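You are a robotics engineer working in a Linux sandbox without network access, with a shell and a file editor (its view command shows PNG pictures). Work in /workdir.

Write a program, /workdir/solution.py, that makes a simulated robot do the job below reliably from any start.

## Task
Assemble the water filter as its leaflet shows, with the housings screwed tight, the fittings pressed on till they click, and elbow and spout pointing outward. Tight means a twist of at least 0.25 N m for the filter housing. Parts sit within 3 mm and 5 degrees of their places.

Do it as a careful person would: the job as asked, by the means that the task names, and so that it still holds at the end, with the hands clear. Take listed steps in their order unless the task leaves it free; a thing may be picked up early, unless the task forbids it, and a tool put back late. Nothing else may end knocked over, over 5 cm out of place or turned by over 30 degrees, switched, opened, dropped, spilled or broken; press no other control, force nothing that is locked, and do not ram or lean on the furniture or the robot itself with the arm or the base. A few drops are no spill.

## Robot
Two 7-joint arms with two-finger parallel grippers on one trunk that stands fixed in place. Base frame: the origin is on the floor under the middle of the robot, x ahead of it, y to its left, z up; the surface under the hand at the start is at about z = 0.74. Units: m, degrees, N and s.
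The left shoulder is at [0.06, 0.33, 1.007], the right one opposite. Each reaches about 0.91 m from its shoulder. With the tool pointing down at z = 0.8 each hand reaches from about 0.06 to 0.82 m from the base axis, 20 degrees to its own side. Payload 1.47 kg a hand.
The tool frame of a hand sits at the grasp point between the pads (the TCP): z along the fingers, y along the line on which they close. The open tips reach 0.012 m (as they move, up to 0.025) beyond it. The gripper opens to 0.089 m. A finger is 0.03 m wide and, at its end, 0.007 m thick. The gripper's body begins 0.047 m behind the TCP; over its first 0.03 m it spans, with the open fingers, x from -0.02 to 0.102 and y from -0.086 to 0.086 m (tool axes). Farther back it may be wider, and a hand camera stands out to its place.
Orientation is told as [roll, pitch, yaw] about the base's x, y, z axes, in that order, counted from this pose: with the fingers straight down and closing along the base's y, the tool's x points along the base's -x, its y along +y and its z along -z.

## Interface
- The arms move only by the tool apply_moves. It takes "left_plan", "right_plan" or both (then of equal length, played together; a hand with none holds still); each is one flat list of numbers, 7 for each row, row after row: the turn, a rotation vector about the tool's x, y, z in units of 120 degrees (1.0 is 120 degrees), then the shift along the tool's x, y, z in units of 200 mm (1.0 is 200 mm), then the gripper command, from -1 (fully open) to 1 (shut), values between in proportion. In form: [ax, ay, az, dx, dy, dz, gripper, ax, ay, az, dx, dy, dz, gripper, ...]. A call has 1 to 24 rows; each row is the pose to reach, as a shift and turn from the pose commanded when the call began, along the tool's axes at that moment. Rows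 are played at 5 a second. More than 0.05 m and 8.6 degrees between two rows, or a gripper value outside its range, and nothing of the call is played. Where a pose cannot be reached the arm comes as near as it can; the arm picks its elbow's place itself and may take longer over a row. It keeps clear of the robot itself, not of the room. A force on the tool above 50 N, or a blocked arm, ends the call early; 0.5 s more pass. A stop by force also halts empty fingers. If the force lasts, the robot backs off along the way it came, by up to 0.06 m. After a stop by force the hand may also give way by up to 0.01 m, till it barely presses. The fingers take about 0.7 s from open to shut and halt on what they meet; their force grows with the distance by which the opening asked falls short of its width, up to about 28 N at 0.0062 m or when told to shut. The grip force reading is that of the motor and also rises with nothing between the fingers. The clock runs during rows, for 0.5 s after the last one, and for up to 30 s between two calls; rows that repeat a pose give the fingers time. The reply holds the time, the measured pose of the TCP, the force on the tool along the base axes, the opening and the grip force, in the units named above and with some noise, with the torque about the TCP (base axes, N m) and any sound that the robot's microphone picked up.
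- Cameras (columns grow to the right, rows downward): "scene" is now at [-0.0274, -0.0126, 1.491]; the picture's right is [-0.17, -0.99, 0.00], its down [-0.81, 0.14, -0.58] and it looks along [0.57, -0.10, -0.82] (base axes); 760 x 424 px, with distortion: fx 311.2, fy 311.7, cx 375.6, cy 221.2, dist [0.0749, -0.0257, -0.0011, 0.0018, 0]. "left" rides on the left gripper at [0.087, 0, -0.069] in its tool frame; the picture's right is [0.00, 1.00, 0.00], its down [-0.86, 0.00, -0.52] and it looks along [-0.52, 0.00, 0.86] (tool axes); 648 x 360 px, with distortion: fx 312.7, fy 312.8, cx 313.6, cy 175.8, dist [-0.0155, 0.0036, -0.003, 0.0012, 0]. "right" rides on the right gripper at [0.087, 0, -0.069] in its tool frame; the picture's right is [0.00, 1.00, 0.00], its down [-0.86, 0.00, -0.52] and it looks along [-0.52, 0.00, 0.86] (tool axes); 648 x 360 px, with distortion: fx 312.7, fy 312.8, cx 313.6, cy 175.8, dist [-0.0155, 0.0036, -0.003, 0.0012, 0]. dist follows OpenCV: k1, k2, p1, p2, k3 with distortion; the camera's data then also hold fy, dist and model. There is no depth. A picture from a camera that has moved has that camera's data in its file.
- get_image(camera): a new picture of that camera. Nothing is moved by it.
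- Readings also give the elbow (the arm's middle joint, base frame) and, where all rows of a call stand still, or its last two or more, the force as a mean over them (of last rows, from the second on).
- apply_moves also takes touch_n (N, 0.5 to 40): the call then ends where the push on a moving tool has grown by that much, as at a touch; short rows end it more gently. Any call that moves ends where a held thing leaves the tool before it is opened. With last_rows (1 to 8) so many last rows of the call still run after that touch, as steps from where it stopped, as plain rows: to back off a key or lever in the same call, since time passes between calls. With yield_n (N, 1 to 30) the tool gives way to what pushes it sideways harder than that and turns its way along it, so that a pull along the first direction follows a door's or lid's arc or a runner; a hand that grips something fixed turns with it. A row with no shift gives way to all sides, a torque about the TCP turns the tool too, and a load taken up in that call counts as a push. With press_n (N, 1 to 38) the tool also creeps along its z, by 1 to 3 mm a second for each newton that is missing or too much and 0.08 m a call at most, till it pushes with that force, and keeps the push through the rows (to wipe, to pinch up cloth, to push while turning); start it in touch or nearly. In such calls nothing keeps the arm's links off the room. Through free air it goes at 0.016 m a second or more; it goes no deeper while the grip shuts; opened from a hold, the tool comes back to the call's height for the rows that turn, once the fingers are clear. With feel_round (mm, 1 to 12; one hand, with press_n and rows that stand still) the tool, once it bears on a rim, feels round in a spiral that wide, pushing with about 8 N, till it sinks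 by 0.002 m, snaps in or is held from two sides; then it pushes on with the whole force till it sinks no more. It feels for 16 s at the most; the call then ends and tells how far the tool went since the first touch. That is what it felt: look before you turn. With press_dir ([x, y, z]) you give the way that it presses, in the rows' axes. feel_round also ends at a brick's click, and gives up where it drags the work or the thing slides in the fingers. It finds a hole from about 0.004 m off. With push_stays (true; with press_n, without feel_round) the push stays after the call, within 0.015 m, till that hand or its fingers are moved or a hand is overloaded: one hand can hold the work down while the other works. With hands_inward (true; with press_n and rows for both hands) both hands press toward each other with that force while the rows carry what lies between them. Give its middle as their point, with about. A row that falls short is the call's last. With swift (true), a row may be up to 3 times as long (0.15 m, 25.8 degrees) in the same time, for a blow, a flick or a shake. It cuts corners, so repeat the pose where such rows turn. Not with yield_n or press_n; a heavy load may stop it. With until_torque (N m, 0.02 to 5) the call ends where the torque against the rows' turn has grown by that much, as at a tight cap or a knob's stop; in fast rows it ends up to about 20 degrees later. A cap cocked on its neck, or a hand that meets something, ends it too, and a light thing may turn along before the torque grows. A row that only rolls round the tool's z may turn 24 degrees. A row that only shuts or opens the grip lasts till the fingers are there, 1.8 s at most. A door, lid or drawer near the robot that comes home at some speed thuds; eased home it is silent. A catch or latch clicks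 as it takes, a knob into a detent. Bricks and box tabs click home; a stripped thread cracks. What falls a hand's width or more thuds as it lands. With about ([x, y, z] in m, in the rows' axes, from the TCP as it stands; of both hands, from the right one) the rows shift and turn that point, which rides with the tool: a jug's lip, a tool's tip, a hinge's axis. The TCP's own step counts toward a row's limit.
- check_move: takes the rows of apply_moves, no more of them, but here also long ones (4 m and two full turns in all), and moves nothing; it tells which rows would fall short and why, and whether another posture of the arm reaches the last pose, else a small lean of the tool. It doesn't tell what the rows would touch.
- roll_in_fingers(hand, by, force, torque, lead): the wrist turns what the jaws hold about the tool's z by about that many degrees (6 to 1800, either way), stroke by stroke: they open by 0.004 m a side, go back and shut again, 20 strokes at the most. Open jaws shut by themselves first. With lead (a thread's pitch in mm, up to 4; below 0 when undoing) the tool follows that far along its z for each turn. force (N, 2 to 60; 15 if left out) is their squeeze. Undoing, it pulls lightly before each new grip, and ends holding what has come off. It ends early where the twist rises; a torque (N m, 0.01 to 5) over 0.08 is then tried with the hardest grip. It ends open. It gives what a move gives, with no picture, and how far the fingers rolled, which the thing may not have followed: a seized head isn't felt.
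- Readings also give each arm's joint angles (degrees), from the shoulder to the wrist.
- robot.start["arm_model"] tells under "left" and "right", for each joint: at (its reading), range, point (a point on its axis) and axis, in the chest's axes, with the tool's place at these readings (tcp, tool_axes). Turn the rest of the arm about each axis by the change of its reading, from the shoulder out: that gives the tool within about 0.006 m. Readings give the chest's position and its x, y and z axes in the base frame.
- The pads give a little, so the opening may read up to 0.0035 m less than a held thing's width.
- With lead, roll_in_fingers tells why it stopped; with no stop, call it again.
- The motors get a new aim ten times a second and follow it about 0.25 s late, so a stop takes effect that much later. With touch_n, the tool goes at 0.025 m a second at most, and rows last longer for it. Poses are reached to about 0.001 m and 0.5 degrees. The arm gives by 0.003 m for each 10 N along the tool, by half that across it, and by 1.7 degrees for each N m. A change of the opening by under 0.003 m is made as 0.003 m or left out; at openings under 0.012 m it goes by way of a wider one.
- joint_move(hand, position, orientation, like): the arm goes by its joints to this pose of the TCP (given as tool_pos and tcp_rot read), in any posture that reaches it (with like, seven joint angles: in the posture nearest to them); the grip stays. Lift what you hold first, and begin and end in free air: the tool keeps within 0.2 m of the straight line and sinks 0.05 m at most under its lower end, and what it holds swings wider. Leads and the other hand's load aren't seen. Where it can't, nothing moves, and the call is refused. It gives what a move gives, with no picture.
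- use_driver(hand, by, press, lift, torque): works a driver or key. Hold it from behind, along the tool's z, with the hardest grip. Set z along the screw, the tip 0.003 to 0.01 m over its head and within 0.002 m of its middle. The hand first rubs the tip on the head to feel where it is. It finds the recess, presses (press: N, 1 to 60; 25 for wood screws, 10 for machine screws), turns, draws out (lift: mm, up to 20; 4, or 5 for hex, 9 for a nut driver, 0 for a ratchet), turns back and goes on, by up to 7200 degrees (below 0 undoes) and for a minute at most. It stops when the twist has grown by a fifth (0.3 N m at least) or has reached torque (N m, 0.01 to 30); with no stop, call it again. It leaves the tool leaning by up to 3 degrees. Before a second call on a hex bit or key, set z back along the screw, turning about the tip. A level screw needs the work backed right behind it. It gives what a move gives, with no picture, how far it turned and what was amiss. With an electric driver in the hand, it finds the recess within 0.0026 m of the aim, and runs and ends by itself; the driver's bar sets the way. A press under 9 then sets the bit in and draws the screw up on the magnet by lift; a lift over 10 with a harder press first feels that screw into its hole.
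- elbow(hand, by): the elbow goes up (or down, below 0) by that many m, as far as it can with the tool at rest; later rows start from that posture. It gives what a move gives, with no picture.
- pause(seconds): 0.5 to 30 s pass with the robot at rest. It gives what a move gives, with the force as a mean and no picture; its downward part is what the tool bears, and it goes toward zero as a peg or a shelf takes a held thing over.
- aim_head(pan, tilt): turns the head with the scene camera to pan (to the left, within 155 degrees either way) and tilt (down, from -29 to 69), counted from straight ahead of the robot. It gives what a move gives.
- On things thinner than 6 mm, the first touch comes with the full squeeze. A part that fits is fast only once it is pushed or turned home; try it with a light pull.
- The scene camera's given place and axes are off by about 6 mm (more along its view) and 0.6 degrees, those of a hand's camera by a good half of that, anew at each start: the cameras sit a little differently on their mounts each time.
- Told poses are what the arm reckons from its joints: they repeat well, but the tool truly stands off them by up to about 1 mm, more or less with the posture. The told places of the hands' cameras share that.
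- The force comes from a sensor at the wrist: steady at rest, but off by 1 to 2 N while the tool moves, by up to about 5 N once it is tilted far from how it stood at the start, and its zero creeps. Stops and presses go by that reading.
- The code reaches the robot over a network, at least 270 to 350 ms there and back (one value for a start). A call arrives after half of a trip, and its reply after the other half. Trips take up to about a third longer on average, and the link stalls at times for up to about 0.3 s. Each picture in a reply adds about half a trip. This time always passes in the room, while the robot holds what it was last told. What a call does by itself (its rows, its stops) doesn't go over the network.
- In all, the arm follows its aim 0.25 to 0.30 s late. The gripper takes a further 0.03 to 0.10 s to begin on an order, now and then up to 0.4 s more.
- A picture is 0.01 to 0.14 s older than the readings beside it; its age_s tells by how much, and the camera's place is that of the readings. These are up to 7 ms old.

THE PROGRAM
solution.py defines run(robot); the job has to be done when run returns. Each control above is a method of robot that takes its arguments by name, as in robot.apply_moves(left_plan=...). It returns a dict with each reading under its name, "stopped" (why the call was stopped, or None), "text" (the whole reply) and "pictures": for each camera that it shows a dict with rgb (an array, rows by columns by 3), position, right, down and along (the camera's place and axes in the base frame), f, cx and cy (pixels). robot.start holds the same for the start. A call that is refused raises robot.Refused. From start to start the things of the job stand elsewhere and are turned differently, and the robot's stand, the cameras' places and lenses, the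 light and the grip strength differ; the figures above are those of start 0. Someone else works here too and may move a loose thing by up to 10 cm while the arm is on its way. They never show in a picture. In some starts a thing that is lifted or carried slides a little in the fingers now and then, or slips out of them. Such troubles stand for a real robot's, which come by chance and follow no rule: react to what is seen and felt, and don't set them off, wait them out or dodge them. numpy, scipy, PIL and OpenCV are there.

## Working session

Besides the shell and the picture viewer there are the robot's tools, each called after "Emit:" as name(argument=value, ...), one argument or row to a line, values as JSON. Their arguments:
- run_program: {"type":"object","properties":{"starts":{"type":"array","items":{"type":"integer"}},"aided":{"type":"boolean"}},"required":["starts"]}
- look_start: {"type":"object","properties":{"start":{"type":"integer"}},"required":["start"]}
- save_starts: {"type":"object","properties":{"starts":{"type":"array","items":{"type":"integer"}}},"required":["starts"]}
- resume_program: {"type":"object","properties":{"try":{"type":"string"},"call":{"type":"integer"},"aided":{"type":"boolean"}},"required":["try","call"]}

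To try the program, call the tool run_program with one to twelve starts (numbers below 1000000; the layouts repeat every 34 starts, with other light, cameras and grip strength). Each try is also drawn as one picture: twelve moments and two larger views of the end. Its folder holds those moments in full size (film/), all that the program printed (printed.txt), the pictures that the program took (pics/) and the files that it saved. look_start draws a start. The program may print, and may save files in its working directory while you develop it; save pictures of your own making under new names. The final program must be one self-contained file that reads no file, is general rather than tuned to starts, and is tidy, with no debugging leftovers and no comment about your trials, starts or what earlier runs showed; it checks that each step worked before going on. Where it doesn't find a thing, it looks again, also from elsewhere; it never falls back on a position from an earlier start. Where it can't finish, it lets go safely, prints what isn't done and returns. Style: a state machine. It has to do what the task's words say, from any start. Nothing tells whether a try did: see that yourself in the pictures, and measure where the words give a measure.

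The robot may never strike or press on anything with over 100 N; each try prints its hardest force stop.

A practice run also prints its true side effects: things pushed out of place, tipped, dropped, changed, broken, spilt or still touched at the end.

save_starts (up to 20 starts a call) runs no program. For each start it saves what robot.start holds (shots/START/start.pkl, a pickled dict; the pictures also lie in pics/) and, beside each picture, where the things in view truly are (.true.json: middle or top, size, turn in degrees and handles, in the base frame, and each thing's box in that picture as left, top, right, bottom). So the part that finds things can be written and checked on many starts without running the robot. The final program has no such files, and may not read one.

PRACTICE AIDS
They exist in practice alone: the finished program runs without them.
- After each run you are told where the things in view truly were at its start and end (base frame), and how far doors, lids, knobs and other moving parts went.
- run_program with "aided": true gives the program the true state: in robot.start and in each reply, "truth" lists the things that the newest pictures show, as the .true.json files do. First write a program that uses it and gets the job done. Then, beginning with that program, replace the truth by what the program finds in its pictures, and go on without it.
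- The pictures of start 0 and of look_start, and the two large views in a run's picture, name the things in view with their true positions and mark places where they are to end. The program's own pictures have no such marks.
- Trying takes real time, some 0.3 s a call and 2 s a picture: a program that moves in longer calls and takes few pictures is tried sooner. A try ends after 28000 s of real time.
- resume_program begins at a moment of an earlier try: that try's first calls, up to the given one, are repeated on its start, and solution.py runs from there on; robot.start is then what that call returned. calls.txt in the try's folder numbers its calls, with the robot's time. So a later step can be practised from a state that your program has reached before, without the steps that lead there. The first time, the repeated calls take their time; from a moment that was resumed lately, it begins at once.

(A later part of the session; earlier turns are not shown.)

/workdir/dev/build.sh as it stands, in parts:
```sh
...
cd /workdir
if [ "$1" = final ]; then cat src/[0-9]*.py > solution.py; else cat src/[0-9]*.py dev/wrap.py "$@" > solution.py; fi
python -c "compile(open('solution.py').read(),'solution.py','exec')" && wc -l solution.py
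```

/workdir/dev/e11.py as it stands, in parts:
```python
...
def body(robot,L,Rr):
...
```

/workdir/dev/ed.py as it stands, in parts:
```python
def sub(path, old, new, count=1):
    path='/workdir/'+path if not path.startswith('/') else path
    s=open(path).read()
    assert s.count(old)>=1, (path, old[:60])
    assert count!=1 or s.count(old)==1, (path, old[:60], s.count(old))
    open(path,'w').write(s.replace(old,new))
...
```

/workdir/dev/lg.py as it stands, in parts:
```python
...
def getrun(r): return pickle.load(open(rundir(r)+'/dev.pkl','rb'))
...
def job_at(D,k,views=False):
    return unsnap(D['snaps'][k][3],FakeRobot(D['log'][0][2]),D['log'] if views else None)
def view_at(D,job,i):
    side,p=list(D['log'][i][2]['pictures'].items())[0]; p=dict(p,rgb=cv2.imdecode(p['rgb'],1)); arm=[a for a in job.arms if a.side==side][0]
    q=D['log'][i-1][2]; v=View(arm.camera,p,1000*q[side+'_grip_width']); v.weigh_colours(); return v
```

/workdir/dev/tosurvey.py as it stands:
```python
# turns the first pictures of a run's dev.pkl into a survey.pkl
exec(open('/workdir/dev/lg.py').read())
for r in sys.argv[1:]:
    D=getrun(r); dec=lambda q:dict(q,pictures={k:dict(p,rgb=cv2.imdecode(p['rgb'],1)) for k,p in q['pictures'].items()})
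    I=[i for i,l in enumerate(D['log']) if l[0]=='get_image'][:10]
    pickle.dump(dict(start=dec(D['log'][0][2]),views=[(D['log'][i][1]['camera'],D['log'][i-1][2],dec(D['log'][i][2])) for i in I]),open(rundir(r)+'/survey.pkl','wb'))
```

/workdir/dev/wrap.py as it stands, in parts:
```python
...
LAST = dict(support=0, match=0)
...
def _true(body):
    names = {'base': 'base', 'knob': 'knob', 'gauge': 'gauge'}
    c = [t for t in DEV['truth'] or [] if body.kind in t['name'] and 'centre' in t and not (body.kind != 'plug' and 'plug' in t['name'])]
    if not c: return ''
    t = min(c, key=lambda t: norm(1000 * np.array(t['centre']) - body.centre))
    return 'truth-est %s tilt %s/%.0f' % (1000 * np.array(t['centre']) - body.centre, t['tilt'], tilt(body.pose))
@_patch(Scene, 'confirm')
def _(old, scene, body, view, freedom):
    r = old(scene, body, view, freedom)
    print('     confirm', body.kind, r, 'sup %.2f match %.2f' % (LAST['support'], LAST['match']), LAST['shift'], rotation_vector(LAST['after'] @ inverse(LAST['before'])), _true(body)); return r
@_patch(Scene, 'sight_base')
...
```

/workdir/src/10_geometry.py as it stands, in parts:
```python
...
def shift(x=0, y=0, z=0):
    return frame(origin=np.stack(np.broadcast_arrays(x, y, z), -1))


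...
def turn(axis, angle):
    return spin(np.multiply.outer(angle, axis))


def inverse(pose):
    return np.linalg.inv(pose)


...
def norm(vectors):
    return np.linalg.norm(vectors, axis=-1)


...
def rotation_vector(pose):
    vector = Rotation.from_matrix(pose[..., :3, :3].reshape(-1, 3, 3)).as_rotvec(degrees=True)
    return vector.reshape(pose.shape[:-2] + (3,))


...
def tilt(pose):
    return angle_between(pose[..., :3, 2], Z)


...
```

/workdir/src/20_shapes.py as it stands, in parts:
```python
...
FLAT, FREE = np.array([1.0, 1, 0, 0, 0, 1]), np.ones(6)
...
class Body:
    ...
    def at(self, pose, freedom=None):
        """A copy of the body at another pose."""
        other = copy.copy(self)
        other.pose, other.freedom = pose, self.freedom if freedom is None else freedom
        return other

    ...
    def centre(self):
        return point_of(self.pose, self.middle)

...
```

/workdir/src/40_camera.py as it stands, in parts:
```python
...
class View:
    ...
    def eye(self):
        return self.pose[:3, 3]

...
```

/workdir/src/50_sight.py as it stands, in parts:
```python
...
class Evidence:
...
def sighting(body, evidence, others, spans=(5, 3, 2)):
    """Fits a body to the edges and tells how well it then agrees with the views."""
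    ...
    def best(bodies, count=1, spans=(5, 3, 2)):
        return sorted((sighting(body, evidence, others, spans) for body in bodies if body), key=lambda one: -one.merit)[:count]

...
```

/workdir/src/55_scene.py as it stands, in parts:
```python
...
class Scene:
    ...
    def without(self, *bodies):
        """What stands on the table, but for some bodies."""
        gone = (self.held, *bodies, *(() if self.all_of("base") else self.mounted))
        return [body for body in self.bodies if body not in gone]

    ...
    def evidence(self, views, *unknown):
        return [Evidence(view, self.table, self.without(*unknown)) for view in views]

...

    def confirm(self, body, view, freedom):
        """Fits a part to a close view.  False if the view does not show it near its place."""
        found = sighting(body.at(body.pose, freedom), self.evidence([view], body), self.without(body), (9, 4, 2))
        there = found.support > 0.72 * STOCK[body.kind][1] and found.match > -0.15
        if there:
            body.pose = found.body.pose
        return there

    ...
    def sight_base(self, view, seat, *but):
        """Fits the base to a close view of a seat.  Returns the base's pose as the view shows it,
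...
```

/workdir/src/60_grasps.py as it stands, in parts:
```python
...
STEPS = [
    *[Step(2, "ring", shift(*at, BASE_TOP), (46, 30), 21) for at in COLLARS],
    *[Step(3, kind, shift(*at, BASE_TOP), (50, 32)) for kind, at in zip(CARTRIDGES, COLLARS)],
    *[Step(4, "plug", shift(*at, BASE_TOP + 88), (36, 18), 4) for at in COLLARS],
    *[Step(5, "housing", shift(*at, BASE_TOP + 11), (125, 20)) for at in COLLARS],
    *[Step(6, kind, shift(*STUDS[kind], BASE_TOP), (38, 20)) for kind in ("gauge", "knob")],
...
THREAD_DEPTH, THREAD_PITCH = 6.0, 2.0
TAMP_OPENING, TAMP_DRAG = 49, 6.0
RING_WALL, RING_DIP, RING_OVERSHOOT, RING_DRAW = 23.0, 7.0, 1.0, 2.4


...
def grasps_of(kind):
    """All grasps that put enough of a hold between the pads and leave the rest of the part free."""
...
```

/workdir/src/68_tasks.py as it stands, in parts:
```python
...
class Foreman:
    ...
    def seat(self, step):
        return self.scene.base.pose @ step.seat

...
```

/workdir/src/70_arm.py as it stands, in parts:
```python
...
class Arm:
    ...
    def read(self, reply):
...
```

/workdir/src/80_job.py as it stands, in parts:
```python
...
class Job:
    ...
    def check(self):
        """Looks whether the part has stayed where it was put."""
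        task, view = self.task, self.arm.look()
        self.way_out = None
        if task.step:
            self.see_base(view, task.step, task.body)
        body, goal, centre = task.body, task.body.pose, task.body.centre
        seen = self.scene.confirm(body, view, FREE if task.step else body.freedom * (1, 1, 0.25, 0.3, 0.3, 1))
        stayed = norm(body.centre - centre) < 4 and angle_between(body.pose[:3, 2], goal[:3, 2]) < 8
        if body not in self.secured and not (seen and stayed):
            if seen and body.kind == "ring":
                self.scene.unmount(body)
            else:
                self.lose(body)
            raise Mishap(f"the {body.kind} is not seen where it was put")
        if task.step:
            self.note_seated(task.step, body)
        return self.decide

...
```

```bash
cd /workdir; export OMP_NUM_THREADS=1 OPENBLAS_NUM_THREADS=1; python dev/tosurvey.py 021_start{49..60} ; cat > /tmp/r1.py <<'E'
exec(open('/workdir/dev/lg.py').read())
out=[]
for s in range(49+int(sys.argv[1]),61,2):
    D=getrun('021_start%d'%s)
    for k,(name,c,li,_) in enumerate(D['snaps']):
        if name!='check': continue
        job=job_at(D,k); i=[j for j in range(li,len(D['log'])) if D['log'][j][0]=='get_image'][0]
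        v=view_at(D,job,i); sc=job.scene; t=job.task; body=t.body
        sc.sight_base(v,t.step.seat,body)
        tr=min([x for x in D['log'][i][2]['truth'] if 'ring' in x['name']],key=lambda x:norm(1000*np.array(x['centre'])-body.centre))
        ev=sc.evidence([v],body); others=sc.without(body); seat=body.pose
        t0=time.time(); res=[]
        for lean,z in ((0,0),(13.5,10.5),(23,11.5)):
            for az in (range(0,360,60) if lean else [0]):
                P=seat@turn(Z,az)@shift(z=z+2.7)@turn(X,lean)@shift(z=-2.7)
                f=sighting(body.at(P,FREE*(1 if lean else 0.5)),ev,others,(5,3,2)); res.append((lean,f))
        flat=res[0][1]; high=[f for l,f in res[1:] if f.body.centre[2]>783]; best=max(high,key=lambda f:f.support*(f.match+0.3)) if high else flat
        print(s,k,'true z%.0f t%d'%(1000*tr['centre'][2],tr['tilt']),'| flat %.2f %.2f z%.0f t%.0f'%(flat.support,flat.match,flat.body.centre[2],tilt(flat.body.pose)),'| high %.2f %.2f z%.0f t%.0f'%(best.support,best.match,best.body.centre[2],tilt(best.body.pose)),'%.1fs'%(time.time()-t0),flush=True)
E
python /tmp/r1.py 0 > /tmp/a.txt & python /tmp/r1.py 1 > /tmp/b.txt; wait; cat /tmp/a.txt /tmp/b.txt | sort -k4,4
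```

```text
49 14 true z778 t0 | flat 0.83 0.25 z779 t0 | high 0.57 0.22 z787 t9 0.2s
49 22 true z778 t0 | flat 0.76 0.25 z779 t1 | high 0.66 0.23 z786 t19 0.2s
50 10 true z778 t0 | flat 0.83 0.26 z779 t0 | high 0.67 0.26 z784 t17 0.2s
50 22 true z778 t0 | flat 0.76 0.27 z779 t0 | high 0.67 0.22 z788 t21 0.2s
50 38 true z778 t0 | flat 0.86 0.26 z779 t1 | high 0.66 0.23 z786 t17 0.2s
52 10 true z778 t0 | flat 0.85 0.24 z778 t1 | high 0.71 0.24 z785 t12 0.2s
53 12 true z778 t0 | flat 0.90 0.26 z779 t1 | high 0.65 0.24 z783 t8 0.2s
53 20 true z778 t0 | flat 0.85 0.23 z779 t5 | high 0.63 0.27 z784 t17 0.2s
54 10 true z778 t0 | flat 0.83 0.26 z779 t1 | high 0.66 0.26 z785 t12 0.2s
54 22 true z778 t0 | flat 0.81 0.27 z779 t1 | high 0.63 0.23 z784 t14 0.2s
54 34 true z778 t0 | flat 0.81 0.25 z779 t1 | high 0.62 0.22 z787 t13 0.2s
55 12 true z778 t0 | flat 0.81 0.26 z780 t1 | high 0.69 0.22 z786 t19 0.2s
55 28 true z778 t0 | flat 0.76 0.26 z779 t0 | high 0.66 0.21 z788 t11 0.2s
55 40 true z778 t0 | flat 0.84 0.26 z779 t0 | high 0.71 0.22 z786 t15 0.2s
56 14 true z778 t0 | flat 0.84 0.25 z779 t2 | high 0.64 0.26 z788 t20 0.2s
56 30 true z778 t0 | flat 0.86 0.26 z779 t1 | high 0.62 0.22 z786 t12 0.2s
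56 46 true z778 t0 | flat 0.80 0.24 z779 t3 | high 0.60 0.21 z786 t15 0.2s
57 12 true z778 t0 | flat 0.77 0.26 z779 t1 | high 0.65 0.22 z786 t17 0.2s
57 20 true z778 t0 | flat 0.83 0.26 z779 t1 | high 0.67 0.25 z784 t11 0.2s
58 14 true z778 t0 | flat 0.82 0.26 z779 t0 | high 0.65 0.23 z785 t13 0.2s
58 26 true z778 t0 | flat 0.89 0.25 z779 t1 | high 0.68 0.22 z785 t8 0.2s
58 34 true z778 t0 | flat 0.88 0.25 z779 t1 | high 0.66 0.21 z787 t14 0.2s
59 18 true z778 t0 | flat 0.74 0.20 z778 t6 | high 0.60 0.20 z786 t16 0.2s
59 30 true z778 t0 | flat 0.90 0.26 z779 t1 | high 0.67 0.23 z787 t9 0.2s
59 38 true z778 t0 | flat 0.76 0.24 z778 t1 | high 0.55 0.21 z790 t14 0.2s
60 14 true z778 t0 | flat 0.86 0.27 z779 t1 | high 0.60 0.22 z784 t23 0.2s
60 22 true z778 t0 | flat 0.81 0.24 z779 t1 | high 0.62 0.23 z788 t24 0.2s
60 34 true z778 t0 | flat 0.88 0.25 z779 t1 | high 0.61 0.22 z784 t10 0.2s
54 18 true z787 t10 | flat 0.58 0.23 z780 t2 | high 0.88 0.39 z788 t10 0.2s
58 22 true z788 t11 | flat 0.64 0.23 z779 t1 | high 0.90 0.42 z788 t11 0.2s
59 14 true z788 t11 | flat 0.60 0.29 z779 t2 | high 0.83 0.46 z788 t12 0.2s
49 10 true z789 t17 | flat 0.62 0.35 z781 t3 | high 0.83 0.52 z789 t16 0.2s
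49 30 true z789 t23 | flat 0.45 0.09 z779 t1 | high 0.77 0.43 z790 t23 0.2s
50 34 true z789 t12 | flat 0.61 0.22 z779 t1 | high 0.87 0.43 z789 t12 0.2s
51 12 true z789 t13 | flat 0.46 -0.01 z780 t3 | high 0.80 0.38 z790 t14 0.2s
51 20 true z789 t14 | flat 0.47 0.06 z780 t5 | high 0.77 0.38 z789 t14 0.2s
51 32 true z789 t21 | flat 0.69 0.18 z778 t2 | high 0.85 0.56 z790 t24 0.2s
52 18 true z789 t13 | flat 0.49 0.16 z779 t4 | high 0.85 0.40 z788 t11 0.2s
52 26 true z789 t20 | flat 0.52 0.06 z780 t2 | high 0.85 0.39 z789 t20 0.2s
53 8 true z789 t13 | flat 0.58 0.31 z779 t2 | high 0.91 0.48 z789 t13 0.2s
55 20 true z789 t13 | flat 0.59 0.28 z781 t1 | high 0.86 0.52 z788 t11 0.2s
55 24 true z789 t13 | flat 0.34 -0.00 z778 t3 | high 0.79 0.36 z789 t12 0.2s
55 8 true z789 t13 | flat 0.61 0.24 z780 t1 | high 0.86 0.47 z789 t12 0.2s
56 22 true z789 t15 | flat 0.58 0.21 z778 t2 | high 0.83 0.56 z788 t20 0.2s
56 26 true z789 t13 | flat 0.55 0.24 z780 t1 | high 0.86 0.47 z789 t12 0.2s
56 42 true z789 t14 | flat 0.59 0.26 z780 t2 | high 0.91 0.48 z789 t13 0.2s
57 28 true z789 t19 | flat 0.49 0.11 z781 t5 | high 0.84 0.45 z789 t18 0.2s
57 8 true z789 t14 | flat 0.62 0.31 z780 t4 | high 0.81 0.52 z789 t13 0.2s
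58 10 true z789 t12 | flat 0.63 0.31 z780 t5 | high 0.80 0.50 z789 t13 0.2s
59 26 true z789 t13 | flat 0.48 0.09 z780 t5 | high 0.79 0.36 z788 t12 0.2s
60 10 true z789 t18 | flat 0.55 0.33 z781 t3 | high 0.85 0.56 z789 t15 0.2s
50 18 true z790 t14 | flat 0.39 0.06 z780 t4 | high 0.82 0.39 z790 t14 0.2s
50 30 true z790 t24 | flat 0.42 0.02 z779 t4 | high 0.74 0.39 z790 t23 0.2s
53 28 true z790 t21 | flat 0.46 0.09 z780 t3 | high 0.74 0.50 z790 t21 0.2s
54 30 true z790 t21 | flat 0.61 0.31 z780 t1 | high 0.80 0.52 z790 t19 0.2s
55 36 true z790 t24 | flat 0.73 0.28 z779 t4 | high 0.79 0.53 z790 t23 0.2s
56 38 true z790 t20 | flat 0.49 0.19 z782 t3 | high 0.84 0.50 z789 t18 0.2s
60 30 true z790 t24 | flat 0.46 0.08 z780 t2 | high 0.76 0.49 z789 t23 0.2s
51 28 true z791 t26 | flat 0.42 0.09 z780 t3 | high 0.79 0.52 z792 t25 0.2s
```

```bash
cd /workdir; python - <<'E'
exec(open('dev/ed.py').read())
sub('src/55_scene.py','''    def confirm(self, body, view, freedom):
        """Fits a part to a close view.  False if the view does not show it near its place."""
        found = sighting(body.at(body.pose, freedom), self.evidence([view], body), self.without(body), (9, 4, 2))
''','''    def confirm(self, body, view, freedom, mishaps=()):
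        """Fits a part to a close view, from its pose and from what some mishaps would make of that.
        False if the view does not show it near its place."""
        evidence, others = self.evidence([view], body), self.without(body)
        found = max((sighting(body.at(body.pose @ change, freedom), evidence, others, (5, 3, 2) if len(mishaps) else (9, 4, 2))
                     for change in (np.eye(4), *mishaps)), key=lambda one: one.support + 0.25 * one.match)
''')
sub('src/60_grasps.py','''TAMP_OPENING, TAMP_DRAG = 49, 6.0
''','''TAMP_OPENING, TAMP_DRAG = 49, 6.0
RING_CAUGHT = [turn(Z, azimuth) @ shift(z=13.5) @ turn(X, lean) @ shift(z=-2.7) for azimuth in range(0, 360, 60) for lean in (13.5, 23)]
''')
sub('src/80_job.py','''        seen = self.scene.confirm(body, view, FREE if task.step else body.freedom * (1, 1, 0.25, 0.3, 0.3, 1))
''','''        if task.step and body.kind == "ring":
            seen = self.scene.confirm(body, view, FREE / 2, RING_CAUGHT)
        else:
            seen = self.scene.confirm(body, view, FREE if task.step else body.freedom * (1, 1, 0.25, 0.3, 0.3, 1))
''')
sub('dev/wrap.py','''def _(old, scene, body, view, freedom):
    r = old(scene, body, view, freedom)
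    print('     confirm', body.kind, r, 'sup %.2f match %.2f' % (LAST['support'], LAST['match']), LAST['shift'], rotation_vector(LAST['after'] @ inverse(LAST['before'])), _true(body)); return r''',
'''def _(old, scene, body, view, *a):
    LAST['all'] = []; before, c = body.pose, body.centre; r = old(scene, body, view, *a)
    print('     confirm', body.kind, r, 'sup %.2f match %.2f' % (max(LAST['all']), LAST['match']), body.centre - c, rotation_vector(body.pose @ inverse(before)), _true(body)); return r''')
E
cat > /tmp/x.py <<'E'
LAST_STAGE=2; CAP=520; REAL_CAP=900
_rg=ring_grasps
def ON_DECIDE(job):
    global RING_DIP, RING_OVERSHOOT, RING_DRAW, ring_grasps
    n=sum(map(job.is_seated,STEPS)); odd=int(job.scene.bodies[0].centre[0]*10)%3
    RING_DIP, RING_OVERSHOOT, RING_DRAW, k = [(0,0,0,3),(-12,0,0,0),(-8,0,0,2)][(n+odd)%3]
    ring_grasps=lambda:_rg()[4*k:4*k+4]; grasps_of.cache_clear()
    print('VARIANT',RING_DIP, k)
E
dev/build.sh /tmp/x.py
```

```text
2569 solution.py
```

Emit:
run_program(
  starts=[61,62,63,64,65,66,67,69],
  aided=true,
)

```text
start 61: the program ran to its end; ended at 322 s after 164 calls; force stops 0; side effects: none; picture: runs/022_start61/film.png
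truly, at the start (base frame, m): filter base middle [0.61, 0.05, 0.771], turned -100.0 degrees; sealing ring middle [0.52, 0.442, 0.758], turned -90.0 degrees; sediment cartridge middle [0.695, 0.355, 0.798], turned -90.0 degrees; cartridge plug middle [0.605, 0.425, 0.765], turned -90.0 degrees; sealing ring middle [0.52, 0.355, 0.758], turned -90.0 degrees; carbon cartridge middle [0.643, 0.542, 0.79], turned -110.0 degrees; cartridge plug middle [0.714, 0.419, 0.763], turned -82.0 degrees; sealing ring middle [0.52, 0.268, 0.758], turned -90.0 degrees; resin cartridge middle [0.702, 0.275, 0.798], turned -5.0 degrees; cartridge plug middle [0.554, 0.526, 0.755], turned 168.0 degrees; filter housing middle [0.608, -0.43, 0.768], turned -124.0 degrees; filter housing middle [0.739, -0.25, 0.775], turned -14.0 degrees; filter housing middle [0.683, -0.371, 0.775], turned -87.0 degrees; inlet elbow middle [0.76, -0.013, 0.749], turned -97.0 degrees; pressure gauge middle [0.618, -0.194, 0.765], turned 80.0 degrees; flow knob middle [0.445, -0.134, 0.752], turned -44.0 degrees
truly, at the end (base frame, m): filter base middle [0.61, 0.05, 0.771], turned -100.0 degrees; sealing ring middle [0.657, 0.13, 0.778], turned -38.0 degrees; sediment cartridge middle [0.695, 0.355, 0.798], turned -90.0 degrees; cartridge plug middle [0.605, 0.425, 0.765], turned -90.0 degrees; sealing ring middle [0.627, -0.042, 0.778], turned 152.0 degrees; carbon cartridge middle [0.642, 0.045, 0.826], turned 161.0 degrees; cartridge plug middle [0.714, 0.419, 0.763], turned -82.0 degrees; sealing ring middle [0.642, 0.044, 0.778], turned 133.0 degrees; resin cartridge middle [0.702, 0.275, 0.798], turned -5.0 degrees; cartridge plug middle [0.554, 0.526, 0.755], turned 168.0 degrees; filter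 housing middle [0.608, -0.43, 0.768], turned -124.0 degrees; filter housing middle [0.739, -0.25, 0.775], turned -14.0 degrees; filter housing middle [0.683, -0.371, 0.775], turned -87.0 degrees; inlet elbow middle [0.76, -0.013, 0.749], turned -97.0 degrees; pressure gauge middle [0.618, -0.194, 0.765], turned 80.0 degrees; flow knob middle [0.445, -0.134, 0.752], turned -44.0 degrees
3 mishaps; ['Not done: sediment (stage 3), resin (sta']  real 396 s, sim 322 s

start 62: the program ran to its end; ended at 309 s after 158 calls; force stops 0; side effects: none; picture: runs/022_start62/film.png
truly, at the start (base frame, m): filter base middle [0.643, -0.036, 0.771], turned -88.0 degrees; sealing ring middle [0.52, 0.342, 0.758], turned -90.0 degrees; sediment cartridge middle [0.665, 0.318, 0.798], turned 94.0 degrees; cartridge plug middle [0.605, 0.325, 0.765], turned -90.0 degrees; sealing ring middle [0.52, 0.255, 0.758], turned -90.0 degrees; carbon cartridge middle [0.679, 0.466, 0.79], turned -100.0 degrees; cartridge plug middle [0.671, 0.256, 0.763], turned 80.0 degrees; sealing ring middle [0.52, 0.168, 0.758], turned -90.0 degrees; resin cartridge middle [0.454, 0.213, 0.79], turned 121.0 degrees; cartridge plug middle [0.775, 0.334, 0.755], turned 53.0 degrees; filter housing middle [0.481, -0.191, 0.773], turned 90.0 degrees; filter housing middle [0.682, -0.37, 0.776], turned -130.0 degrees; filter housing middle [0.592, -0.246, 0.776], turned 91.0 degrees; inlet elbow middle [0.674, -0.548, 0.749], turned 14.0 degrees; pressure gauge middle [0.538, -0.324, 0.765], turned 127.0 degrees; flow knob middle [0.785, -0.205, 0.752], turned -91.0 degrees
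truly, at the end (base frame, m): filter base middle [0.643, -0.036, 0.771], turned -88.0 degrees; sealing ring middle [0.678, -0.121, 0.778], turned 117.0 degrees; sediment cartridge middle [0.665, 0.318, 0.798], turned 94.0 degrees; cartridge plug middle [0.605, 0.325, 0.765], turned -90.0 degrees; sealing ring middle [0.671, 0.052, 0.778], turned -162.0 degrees; carbon cartridge middle [0.679, 0.466, 0.79], turned -100.0 degrees; cartridge plug middle [0.671, 0.256, 0.763], turned 80.0 degrees; sealing ring middle [0.675, -0.034, 0.778], turned -147.0 degrees; resin cartridge middle [0.454, 0.213, 0.79], turned 121.0 degrees; cartridge plug middle [0.775, 0.334, 0.755], turned 53.0 degrees; filter housing middle [0.481, -0.191, 0.773], turned 90.0 degrees; filter housing middle [0.682, -0.37, 0.776], turned -130.0 degrees; filter housing middle [0.592, -0.246, 0.776], turned 91.0 degrees; inlet elbow middle [0.674, -0.548, 0.749], turned 14.0 degrees; pressure gauge middle [0.538, -0.324, 0.765], turned 127.0 degrees; flow knob middle [0.785, -0.205, 0.752], turned -91.0 degrees
2 mishaps; ['Not done: sediment (stage 3), carbon (st']  real 399 s, sim 308 s

start 63: the program ran to its end; ended at 299 s after 154 calls; force stops 0; side effects: none; picture: runs/022_start63/film.png
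truly, at the start (base frame, m): filter base middle [0.589, 0.017, 0.771], turned -87.0 degrees; sealing ring middle [0.47, 0.392, 0.758], turned -90.0 degrees; sediment cartridge middle [0.667, 0.279, 0.798], turned -169.0 degrees; cartridge plug middle [0.589, 0.365, 0.763], turned -167.0 degrees; sealing ring middle [0.47, 0.305, 0.758], turned -90.0 degrees; carbon cartridge middle [0.406, 0.113, 0.79], turned -51.0 degrees; cartridge plug middle [0.524, 0.286, 0.762], turned -79.0 degrees; sealing ring middle [0.47, 0.218, 0.758], turned -90.0 degrees; resin cartridge middle [0.715, 0.197, 0.79], turned 93.0 degrees; cartridge plug middle [0.581, 0.456, 0.755], turned -159.0 degrees; filter housing middle [0.436, 0.0, 0.768], turned -117.0 degrees; filter housing middle [0.476, -0.343, 0.776], turned 147.0 degrees; filter housing middle [0.632, -0.191, 0.775], turned 121.0 degrees; inlet elbow middle [0.458, -0.148, 0.749], turned 146.0 degrees; pressure gauge middle [0.513, -0.24, 0.765], turned 21.0 degrees; flow knob middle [0.461, -0.498, 0.752], turned 61.0 degrees
truly, at the end (base frame, m): filter base middle [0.589, 0.017, 0.771], turned -87.0 degrees; sealing ring middle [0.617, 0.105, 0.778], turned 178.0 degrees; sediment cartridge middle [0.667, 0.279, 0.798], turned -169.0 degrees; cartridge plug middle [0.589, 0.365, 0.763], turned -167.0 degrees; sealing ring middle [0.625, -0.068, 0.778], turned -57.0 degrees; carbon cartridge middle [0.406, 0.113, 0.79], turned -51.0 degrees; cartridge plug middle [0.524, 0.285, 0.762], turned -79.0 degrees; sealing ring middle [0.621, 0.019, 0.778], turned -180.0 degrees; resin cartridge middle [0.715, 0.197, 0.79], turned 93.0 degrees; cartridge plug middle [0.581, 0.456, 0.755], turned -159.0 degrees;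 filter housing middle [0.436, 0.0, 0.768], turned -117.0 degrees; filter housing middle [0.476, -0.343, 0.776], turned 147.0 degrees; filter housing middle [0.632, -0.191, 0.775], turned 121.0 degrees; inlet elbow middle [0.458, -0.148, 0.749], turned 146.0 degrees; pressure gauge middle [0.513, -0.24, 0.765], turned 21.0 degrees; flow knob middle [0.461, -0.498, 0.752], turned 61.0 degrees
2 mishaps; ['Not done: sediment (stage 3), carbon (st']  real 378 s, sim 299 s

start 64: the program ran to its end; ended at 349 s after 185 calls; force stops 0; side effects: none; picture: runs/022_start64/film.png
truly, at the start (base frame, m): filter base middle [0.569, 0.053, 0.771], turned -74.0 degrees; sealing ring middle [0.52, 0.442, 0.758], turned -90.0 degrees; cartridge plug middle [0.576, 0.381, 0.762], turned 20.0 degrees; sealing ring middle [0.52, 0.355, 0.758], turned -90.0 degrees; carbon cartridge middle [0.416, 0.235, 0.79], turned 109.0 degrees; cartridge plug middle [0.675, 0.288, 0.763], turned 96.0 degrees; sealing ring middle [0.52, 0.268, 0.758], turned -90.0 degrees; resin cartridge middle [0.43, 0.453, 0.79], turned -14.0 degrees; cartridge plug middle [0.744, 0.084, 0.755], turned 36.0 degrees; filter housing middle [0.604, -0.437, 0.768], turned -128.0 degrees; filter housing middle [0.666, -0.283, 0.776], turned 169.0 degrees; filter housing middle [0.726, -0.426, 0.772], turned -88.0 degrees; inlet elbow middle [0.725, -0.341, 0.757], turned 154.0 degrees; pressure gauge middle [0.531, -0.253, 0.765], turned 95.0 degrees; flow knob middle [0.76, -0.073, 0.752], turned 25.0 degrees; filter spout middle [0.596, -0.291, 0.836], turned 92.0 degrees
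truly, at the end (base frame, m): filter base middle [0.569, 0.053, 0.771], turned -74.0 degrees; sealing ring middle [0.575, 0.145, 0.778], turned -147.0 degrees; sediment cartridge middle [0.686, 0.417, 0.798], turned -115.0 degrees; cartridge plug middle [0.576, 0.381, 0.762], turned 20.0 degrees; sealing ring middle [0.6, 0.062, 0.778], turned -74.0 degrees; carbon cartridge middle [0.416, 0.235, 0.79], turned 109.0 degrees; cartridge plug middle [0.675, 0.288, 0.763], turned 96.0 degrees; sealing ring middle [0.624, -0.021, 0.778], turned 118.0 degrees; resin cartridge middle [0.43, 0.453, 0.79], turned -14.0 degrees; cartridge plug middle [0.744, 0.084, 0.755], turned 36.0 degrees; filter housing middle [0.604, -0.437, 0.768], turned -128.0 degrees; filter housing middle [0.666, -0.283, 0.776], turned 169.0 degrees; filter housing middle [0.726, -0.426, 0.772], turned -88.0 degrees; inlet elbow middle [0.725, -0.341, 0.757], turned 154.0 degrees; pressure gauge middle [0.531, -0.253, 0.765], turned 95.0 degrees; flow knob middle [0.76, -0.073, 0.752], turned 25.0 degrees
3 mishaps; ['Not done: sediment (stage 3), carbon (st']  real 459 s, sim 349 s

start 65: the program ran to its end; ended at 416 s after 208 calls; force stops 0; side effects: none; picture: runs/022_start65/film.png
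truly, at the start (base frame, m): filter base middle [0.57, 0.005, 0.771], turned -90.0 degrees; sealing ring middle [0.47, 0.392, 0.758], turned -90.0 degrees; sediment cartridge middle [0.63, 0.308, 0.798], turned 67.0 degrees; cartridge plug middle [0.555, 0.375, 0.765], turned -90.0 degrees; sealing ring middle [0.47, 0.305, 0.758], turned -90.0 degrees; carbon cartridge middle [0.377, 0.33, 0.79], turned 46.0 degrees; cartridge plug middle [0.555, 0.305, 0.765], turned -90.0 degrees; sealing ring middle [0.47, 0.218, 0.758], turned -90.0 degrees; resin cartridge middle [0.428, 0.049, 0.79], turned 2.0 degrees; cartridge plug middle [0.677, 0.16, 0.755], turned 176.0 degrees; filter housing middle [0.547, -0.455, 0.772], turned -90.0 degrees; filter housing middle [0.65, -0.295, 0.81], turned -90.0 degrees; filter housing middle [0.719, -0.168, 0.772], turned -17.0 degrees; inlet elbow middle [0.642, -0.411, 0.755], turned 30.0 degrees; pressure gauge middle [0.465, -0.295, 0.765], turned -90.0 degrees; flow knob middle [0.452, -0.042, 0.752], turned -151.0 degrees
truly, at the end (base frame, m): filter base middle [0.57, 0.005, 0.771], turned -90.0 degrees; sealing ring middle [0.602, 0.093, 0.778], turned -67.0 degrees; sediment cartridge middle [0.63, 0.308, 0.798], turned 67.0 degrees; cartridge plug middle [0.555, 0.375, 0.765], turned -90.0 degrees; sealing ring middle [0.602, -0.082, 0.778], turned -35.0 degrees; carbon cartridge middle [0.377, 0.33, 0.79], turned 46.0 degrees; cartridge plug middle [0.555, 0.305, 0.765], turned -90.0 degrees; sealing ring middle [0.602, 0.005, 0.778], turned 135.0 degrees; resin cartridge middle [0.428, 0.049, 0.79], turned 2.0 degrees; cartridge plug middle [0.677, 0.16, 0.755], turned 176.0 degrees; filter housing middle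 [0.547, -0.455, 0.772], turned -90.0 degrees; filter housing middle [0.65, -0.295, 0.81], turned -90.0 degrees; filter housing middle [0.719, -0.168, 0.772], turned -17.0 degrees; inlet elbow middle [0.642, -0.411, 0.755], turned 30.0 degrees; pressure gauge middle [0.465, -0.295, 0.765], turned -90.0 degrees; flow knob middle [0.452, -0.042, 0.752], turned -151.0 degrees
3 mishaps; ['Not done: sediment (stage 3), carbon (st']  real 508 s, sim 416 s

start 66: the program ran to its end; ended at 538 s after 273 calls; force stops 0; side effects: none; picture: runs/022_start66/film.png
truly, at the start (base frame, m): filter base middle [0.548, -0.072, 0.771], turned -148.0 degrees; sealing ring middle [0.47, 0.292, 0.758], turned -90.0 degrees; sediment cartridge middle [0.661, 0.187, 0.798], turned -1.0 degrees; cartridge plug middle [0.555, 0.275, 0.765], turned -90.0 degrees; sealing ring middle [0.47, 0.205, 0.758], turned -90.0 degrees; carbon cartridge middle [0.593, 0.389, 0.758], turned 1.0 degrees; cartridge plug middle [0.555, 0.205, 0.765], turned -90.0 degrees; sealing ring middle [0.47, 0.118, 0.758], turned -90.0 degrees; resin cartridge middle [0.506, 0.412, 0.79], turned -163.0 degrees; cartridge plug middle [0.39, 0.112, 0.755], turned 132.0 degrees; filter housing middle [0.676, -0.307, 0.775], turned 0.0 degrees; filter housing middle [0.543, -0.328, 0.776], turned -53.0 degrees; filter housing middle [0.518, -0.564, 0.768], turned -114.0 degrees; inlet elbow middle [0.544, -0.615, 0.749], turned -59.0 degrees; pressure gauge middle [0.663, -0.39, 0.765], turned 26.0 degrees; flow knob middle [0.76, -0.543, 0.752], turned 159.0 degrees
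truly, at the end (base frame, m): filter base middle [0.548, -0.072, 0.771], turned -148.0 degrees; sealing ring middle [0.491, -0.144, 0.778], turned 160.0 degrees; sediment cartridge middle [0.661, 0.187, 0.798], turned -1.0 degrees; cartridge plug middle [0.555, 0.275, 0.765], turned -90.0 degrees; sealing ring middle [0.565, -0.098, 0.778], turned 120.0 degrees; carbon cartridge middle [0.593, 0.389, 0.758], turned 1.0 degrees; cartridge plug middle [0.555, 0.205, 0.765], turned -90.0 degrees; sealing ring middle [0.639, -0.053, 0.778], turned -127.0 degrees; resin cartridge middle [0.506, 0.412, 0.79], turned -163.0 degrees; cartridge plug middle [0.39, 0.112, 0.755], turned 132.0 degrees; filter housing middle [0.676, -0.307, 0.775], turned 0.0 degrees; filter housing middle [0.543, -0.328, 0.776], turned -53.0 degrees; filter housing middle [0.518, -0.564, 0.768], turned -114.0 degrees; inlet elbow middle [0.544, -0.615, 0.749], turned -59.0 degrees; pressure gauge middle [0.663, -0.39, 0.765], turned 26.0 degrees; flow knob middle [0.76, -0.543, 0.752], turned 159.0 degrees
3 mishaps; ['Not done: sediment (stage 3), carbon (st']  real 620 s, sim 538 s

start 67: the program ran to its end; ended at 331 s after 164 calls; force stops 0; side effects: none; picture: runs/022_start67/film.png
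truly, at the start (base frame, m): filter base middle [0.652, 0.012, 0.771], turned -90.0 degrees; sealing ring middle [0.52, 0.392, 0.758], turned -90.0 degrees; sediment cartridge middle [0.717, 0.238, 0.798], turned 88.0 degrees; cartridge plug middle [0.653, 0.362, 0.763], turned -118.0 degrees; sealing ring middle [0.52, 0.305, 0.758], turned -90.0 degrees; carbon cartridge middle [0.605, 0.193, 0.798], turned -40.0 degrees; cartridge plug middle [0.643, 0.292, 0.762], turned 124.0 degrees; sealing ring middle [0.52, 0.218, 0.758], turned -90.0 degrees; resin cartridge middle [0.766, 0.464, 0.79], turned 168.0 degrees; cartridge plug middle [0.51, -0.1, 0.755], turned 96.0 degrees; filter housing middle [0.486, -0.429, 0.768], turned -53.0 degrees; filter housing middle [0.688, -0.306, 0.776], turned -64.0 degrees; filter housing middle [0.706, -0.442, 0.772], turned -93.0 degrees; inlet elbow middle [0.486, 0.098, 0.749], turned -73.0 degrees; pressure gauge middle [0.6, -0.209, 0.765], turned -59.0 degrees; flow knob middle [0.577, -0.369, 0.76], turned -126.0 degrees
truly, at the end (base frame, m): filter base middle [0.652, 0.012, 0.771], turned -90.0 degrees; sealing ring middle [0.684, 0.099, 0.778], turned 123.0 degrees; sediment cartridge middle [0.717, 0.238, 0.798], turned 88.0 degrees; cartridge plug middle [0.653, 0.362, 0.763], turned -118.0 degrees; sealing ring middle [0.684, -0.075, 0.778], turned 99.0 degrees; carbon cartridge middle [0.605, 0.193, 0.798], turned -40.0 degrees; cartridge plug middle [0.643, 0.292, 0.762], turned 124.0 degrees; sealing ring middle [0.684, 0.012, 0.778], turned -142.0 degrees; resin cartridge middle [0.766, 0.464, 0.79], turned 168.0 degrees; cartridge plug middle [0.51, -0.1, 0.755], turned 96.0 degrees; filter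 housing middle [0.486, -0.429, 0.768], turned -53.0 degrees; filter housing middle [0.688, -0.306, 0.776], turned -64.0 degrees; filter housing middle [0.706, -0.442, 0.772], turned -93.0 degrees; inlet elbow middle [0.486, 0.098, 0.749], turned -73.0 degrees; pressure gauge middle [0.6, -0.209, 0.765], turned -59.0 degrees; flow knob middle [0.577, -0.369, 0.76], turned -126.0 degrees
2 mishaps; ['Not done: sediment (stage 3), carbon (st']  real 395 s, sim 331 s

start 69: the program ran to its end; ended at 345 s after 170 calls; force stops 0; side effects: none; picture: runs/022_start69/film.png
truly, at the start (base frame, m): filter base middle [0.613, -0.049, 0.771], turned 97.0 degrees; sealing ring middle [0.47, 0.342, 0.758], turned -90.0 degrees; sediment cartridge middle [0.663, 0.262, 0.798], turned -78.0 degrees; cartridge plug middle [0.555, 0.325, 0.765], turned -90.0 degrees; sealing ring middle [0.47, 0.255, 0.758], turned -90.0 degrees; carbon cartridge middle [0.383, 0.224, 0.79], turned -171.0 degrees; cartridge plug middle [0.555, 0.255, 0.765], turned -90.0 degrees; sealing ring middle [0.47, 0.168, 0.758], turned -90.0 degrees; resin cartridge middle [0.762, 0.328, 0.79], turned 176.0 degrees; cartridge plug middle [0.681, 0.143, 0.763], turned -38.0 degrees; filter housing middle [0.747, -0.622, 0.768], turned 113.0 degrees; filter housing middle [0.641, -0.347, 0.776], turned -143.0 degrees; filter housing middle [0.545, -0.51, 0.772], turned -91.0 degrees; inlet elbow middle [0.45, -0.462, 0.756], turned -11.0 degrees; pressure gauge middle [0.486, -0.323, 0.765], turned 46.0 degrees; flow knob middle [0.421, -0.107, 0.752], turned 36.0 degrees
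truly, at the end (base frame, m): filter base middle [0.613, -0.049, 0.771], turned 97.0 degrees; sealing ring middle [0.592, -0.139, 0.778], turned -50.0 degrees; sediment cartridge middle [0.663, 0.262, 0.798], turned -78.0 degrees; cartridge plug middle [0.555, 0.325, 0.765], turned -90.0 degrees; sealing ring middle [0.58, -0.052, 0.778], turned 133.0 degrees; carbon cartridge middle [0.383, 0.224, 0.79], turned -171.0 degrees; cartridge plug middle [0.555, 0.255, 0.765], turned -90.0 degrees; sealing ring middle [0.57, 0.034, 0.778], turned -66.0 degrees; resin cartridge middle [0.762, 0.328, 0.79], turned 176.0 degrees; cartridge plug middle [0.681, 0.143, 0.763], turned -38.0 degrees; filter housing middle [0.747, -0.622, 0.768], turned 113.0 degrees; filter housing middle [0.641, -0.347, 0.776], turned -143.0 degrees; filter housing middle [0.545, -0.51, 0.772], turned -91.0 degrees; inlet elbow middle [0.45, -0.462, 0.756], turned -11.0 degrees; pressure gauge middle [0.486, -0.323, 0.765], turned 46.0 degrees; flow knob middle [0.421, -0.107, 0.752], turned 36.0 degrees
3 mishaps; ['Not done: sediment (stage 3), carbon (st']  real 416 s, sim 345 s
```

```bash
cd /workdir; python dev/tosurvey.py 022_start{61..67} 022_start69; cat > /tmp/rt.py <<'E'
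import re,glob,sys
for f in sorted(glob.glob('runs/%s_start*/trace.txt'%sys.argv[1])):
    L=open(f).read().split('\n'); v=None; st=None; out=[]; last=''
    for l in L:
        if l.startswith('VARIANT'): v=l[8:]
        m=re.match(r' *\d+ s call \d+ snap (\d+) (\w+)(.*)',l)
        if m:
            if m[2] in('release','tamp'): last=m[2]; ex=m[3]
            st=m[2]; sn=m[1]
            if st=='hunt': out.append('      '+l)
        if st=='check' and 'confirm' in l:
            t=l.split('tilt ')[1]; sup=l.split('sup ')[1][:15]
            out.append('   %-10s true/est tilt %-7s %s snap %s %s'%(v if last=='release' else 'TAMP',t,sup,sn, ex if last=='release' else ''))
        if l.startswith('While') and 'where it was put' not in l: out.append('      '+l)
    print(f); print('\n'.join(out))
E
python /tmp/rt.py 022
```

```text
runs/022_start61/trace.txt
   0 3        true/est tilt 0/0     0.77 match 0.00 snap 8  height 21.1 F [ 0.  -0.1 -0. ] w 9.7
   0 3        true/est tilt 15/15   0.88 match 0.27 snap 16  height 20.8 F [-0.   0.1  0. ] w 10.4
   TAMP       true/est tilt 13/13   0.82 match 0.30 snap 20 
   TAMP       true/est tilt 0/1     0.82 match 0.04 snap 24 
      While in 'align': the ring has shifted in the fingers
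         260 s call 131 snap 35 hunt missing ['ring']
   -8 2       true/est tilt 0/0     0.79 match 0.58 snap 43  height 0.8 F [ 0.2 -0.1  1.3] w 36.0
runs/022_start62/trace.txt
          54 s call 32 snap 2 hunt missing ['gauge', 'elbow']
          99 s call 41 snap 4 hunt missing ['gauge', 'elbow']
   -12 0      true/est tilt 11/11   0.92 match 0.27 snap 12  height 19.2 F [-0.  -0.   0.1] w 9.3
   TAMP       true/est tilt 0/1     0.80 match 0.13 snap 16 
   -12 0      true/est tilt 0/1     0.71 match -0.0 snap 24  height 19.5 F [-0.  -0.   0.1] w 9.6
   -12 0      true/est tilt 16/14   0.77 match 0.39 snap 32  height 17.3 F [-0.2  0.1  0.2] w 9.6
   TAMP       true/est tilt 0/0     0.92 match 0.05 snap 36 
runs/022_start63/trace.txt
          55 s call 32 snap 2 hunt missing ['gauge']
   -12 0      true/est tilt 0/1     0.81 match 0.02 snap 10  height 19.1 F [ 0.1 -0.   0. ] w 9.6
   -12 0      true/est tilt 16/15   0.75 match 0.51 snap 18  height 19.3 F [ 0.  -0.1  0. ] w 9.2
   TAMP       true/est tilt 0/4     0.64 match 0.03 snap 22 
   -8 2       true/est tilt 12/12   0.89 match 0.30 snap 30  height 20.4 F [-0.   0.  -0.2] w 10.4
   TAMP       true/est tilt 0/0     0.82 match 0.08 snap 34 
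runs/022_start64/trace.txt
          52 s call 32 snap 2 hunt missing ['sediment', 'housing']
          98 s call 42 snap 4 hunt missing ['housing']
   -8 2       true/est tilt 18/18   0.85 match 0.09 snap 12  height 19.7 F [-0.1  0.1  0. ] w 10.0
   TAMP       true/est tilt 0/0     0.88 match 0.03 snap 16 
   -12 0      true/est tilt 13/12   0.77 match 0.21 snap 24  height 18.5 F [ 0.2 -0.2  0.2] w 9.6
   TAMP       true/est tilt 0/0     0.76 match 0.03 snap 28 
      While in 'hook': the ring stops 28 mm over its place
         313 s call 164 snap 40 hunt missing ['ring']
   TAMP       true/est tilt 0/1     0.84 match 0.21 snap 43 
runs/022_start65/trace.txt
          54 s call 32 snap 2 hunt missing ['elbow']
          98 s call 42 snap 4 hunt missing ['elbow']
         119 s call 53 snap 6 hunt missing ['elbow']
         144 s call 63 snap 8 hunt missing ['elbow']
         168 s call 73 snap 10 hunt missing ['elbow']
   -8 2       true/est tilt 11/11   0.88 match 0.14 snap 18  height 19.6 F [-0.  -0.1 -0.1] w 9.9
   TAMP       true/est tilt 0/1     0.74 match 0.03 snap 22 
   -12 0      true/est tilt 11/10   0.90 match 0.33 snap 30  height 18.6 F [-0.4 -0.1  0.2] w 9.2
   TAMP       true/est tilt 0/1     0.78 match 0.11 snap 34 
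   -8 2       true/est tilt 11/11   0.88 match 0.09 snap 42  height 19.7 F [0.1 0.  0. ] w 9.7
   TAMP       true/est tilt 0/1     0.89 match 0.03 snap 46 
runs/022_start66/trace.txt
          52 s call 32 snap 2 hunt missing ['elbow']
          98 s call 41 snap 4 hunt missing ['elbow']
         118 s call 50 snap 6 hunt missing ['elbow']
         139 s call 60 snap 8 hunt missing ['elbow']
         163 s call 69 snap 10 hunt missing ['elbow']
         186 s call 79 snap 12 hunt missing ['elbow']
         206 s call 89 snap 14 hunt missing ['elbow']
         231 s call 101 snap 16 hunt missing ['elbow']
         251 s call 110 snap 18 hunt missing ['elbow']
         271 s call 120 snap 20 hunt missing ['elbow']
         286 s call 129 snap 22 hunt missing ['elbow']
         308 s call 139 snap 24 hunt missing ['elbow']
   -12 0      true/est tilt 13/21   0.76 match 0.26 snap 32  height 20.5 F [ 0.2 -0.  -0. ] w 9.2
   TAMP       true/est tilt 0/1     0.88 match 0.19 snap 36 
   -8 2       true/est tilt 10/9    0.93 match 0.12 snap 44  height 19.8 F [0.2 0.  0.1] w 9.9
   TAMP       true/est tilt 0/0     0.79 match 0.15 snap 48 
   0 3        true/est tilt 14/13   0.87 match 0.31 snap 56  height 20.8 F [-0.3 -0.2 -0. ] w 9.7
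   TAMP       true/est tilt 0/1     0.92 match 0.03 snap 60 
runs/022_start67/trace.txt
          55 s call 32 snap 2 hunt missing ['resin', 'housing']
         104 s call 42 snap 4 hunt missing ['housing']
   -12 0      true/est tilt 0/0     0.83 match 0.23 snap 12  height 20.2 F [-0.1  0.   0.2] w 9.6
   -8 2       true/est tilt 14/13   0.82 match 0.39 snap 20  height 20.9 F [ 0.2 -0.2 -0.2] w 9.6
   TAMP       true/est tilt 0/1     0.90 match 0.15 snap 24 
   -8 2       true/est tilt 13/12   0.91 match 0.27 snap 32  height 20.0 F [ 0.1 -0.   0.3] w 9.6
   TAMP       true/est tilt 0/0     0.91 match 0.03 snap 36 
runs/022_start69/trace.txt
          54 s call 32 snap 2 hunt missing ['housing', 'gauge', 'elbow']
         102 s call 41 snap 4 hunt missing ['gauge', 'elbow']
   -8 2       true/est tilt 0/0     0.82 match -0.0 snap 12  height 19.2 F [0.1 0.1 0. ] w 9.9
   -8 2       true/est tilt 13/12   0.84 match 0.07 snap 20  height 20.9 F [-0.3 -0.4 -0.3] w 9.9
   TAMP       true/est tilt 0/1     0.88 match 0.19 snap 24 
   -12 0      true/est tilt 15/14   0.80 match 0.22 snap 32  height 19.4 F [-0.1 -0.2 -0.2] w 9.2
   TAMP       true/est tilt 13/14   0.80 match 0.30 snap 36 
   TAMP       true/est tilt 0/0     0.83 match 0.21 snap 40 
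```

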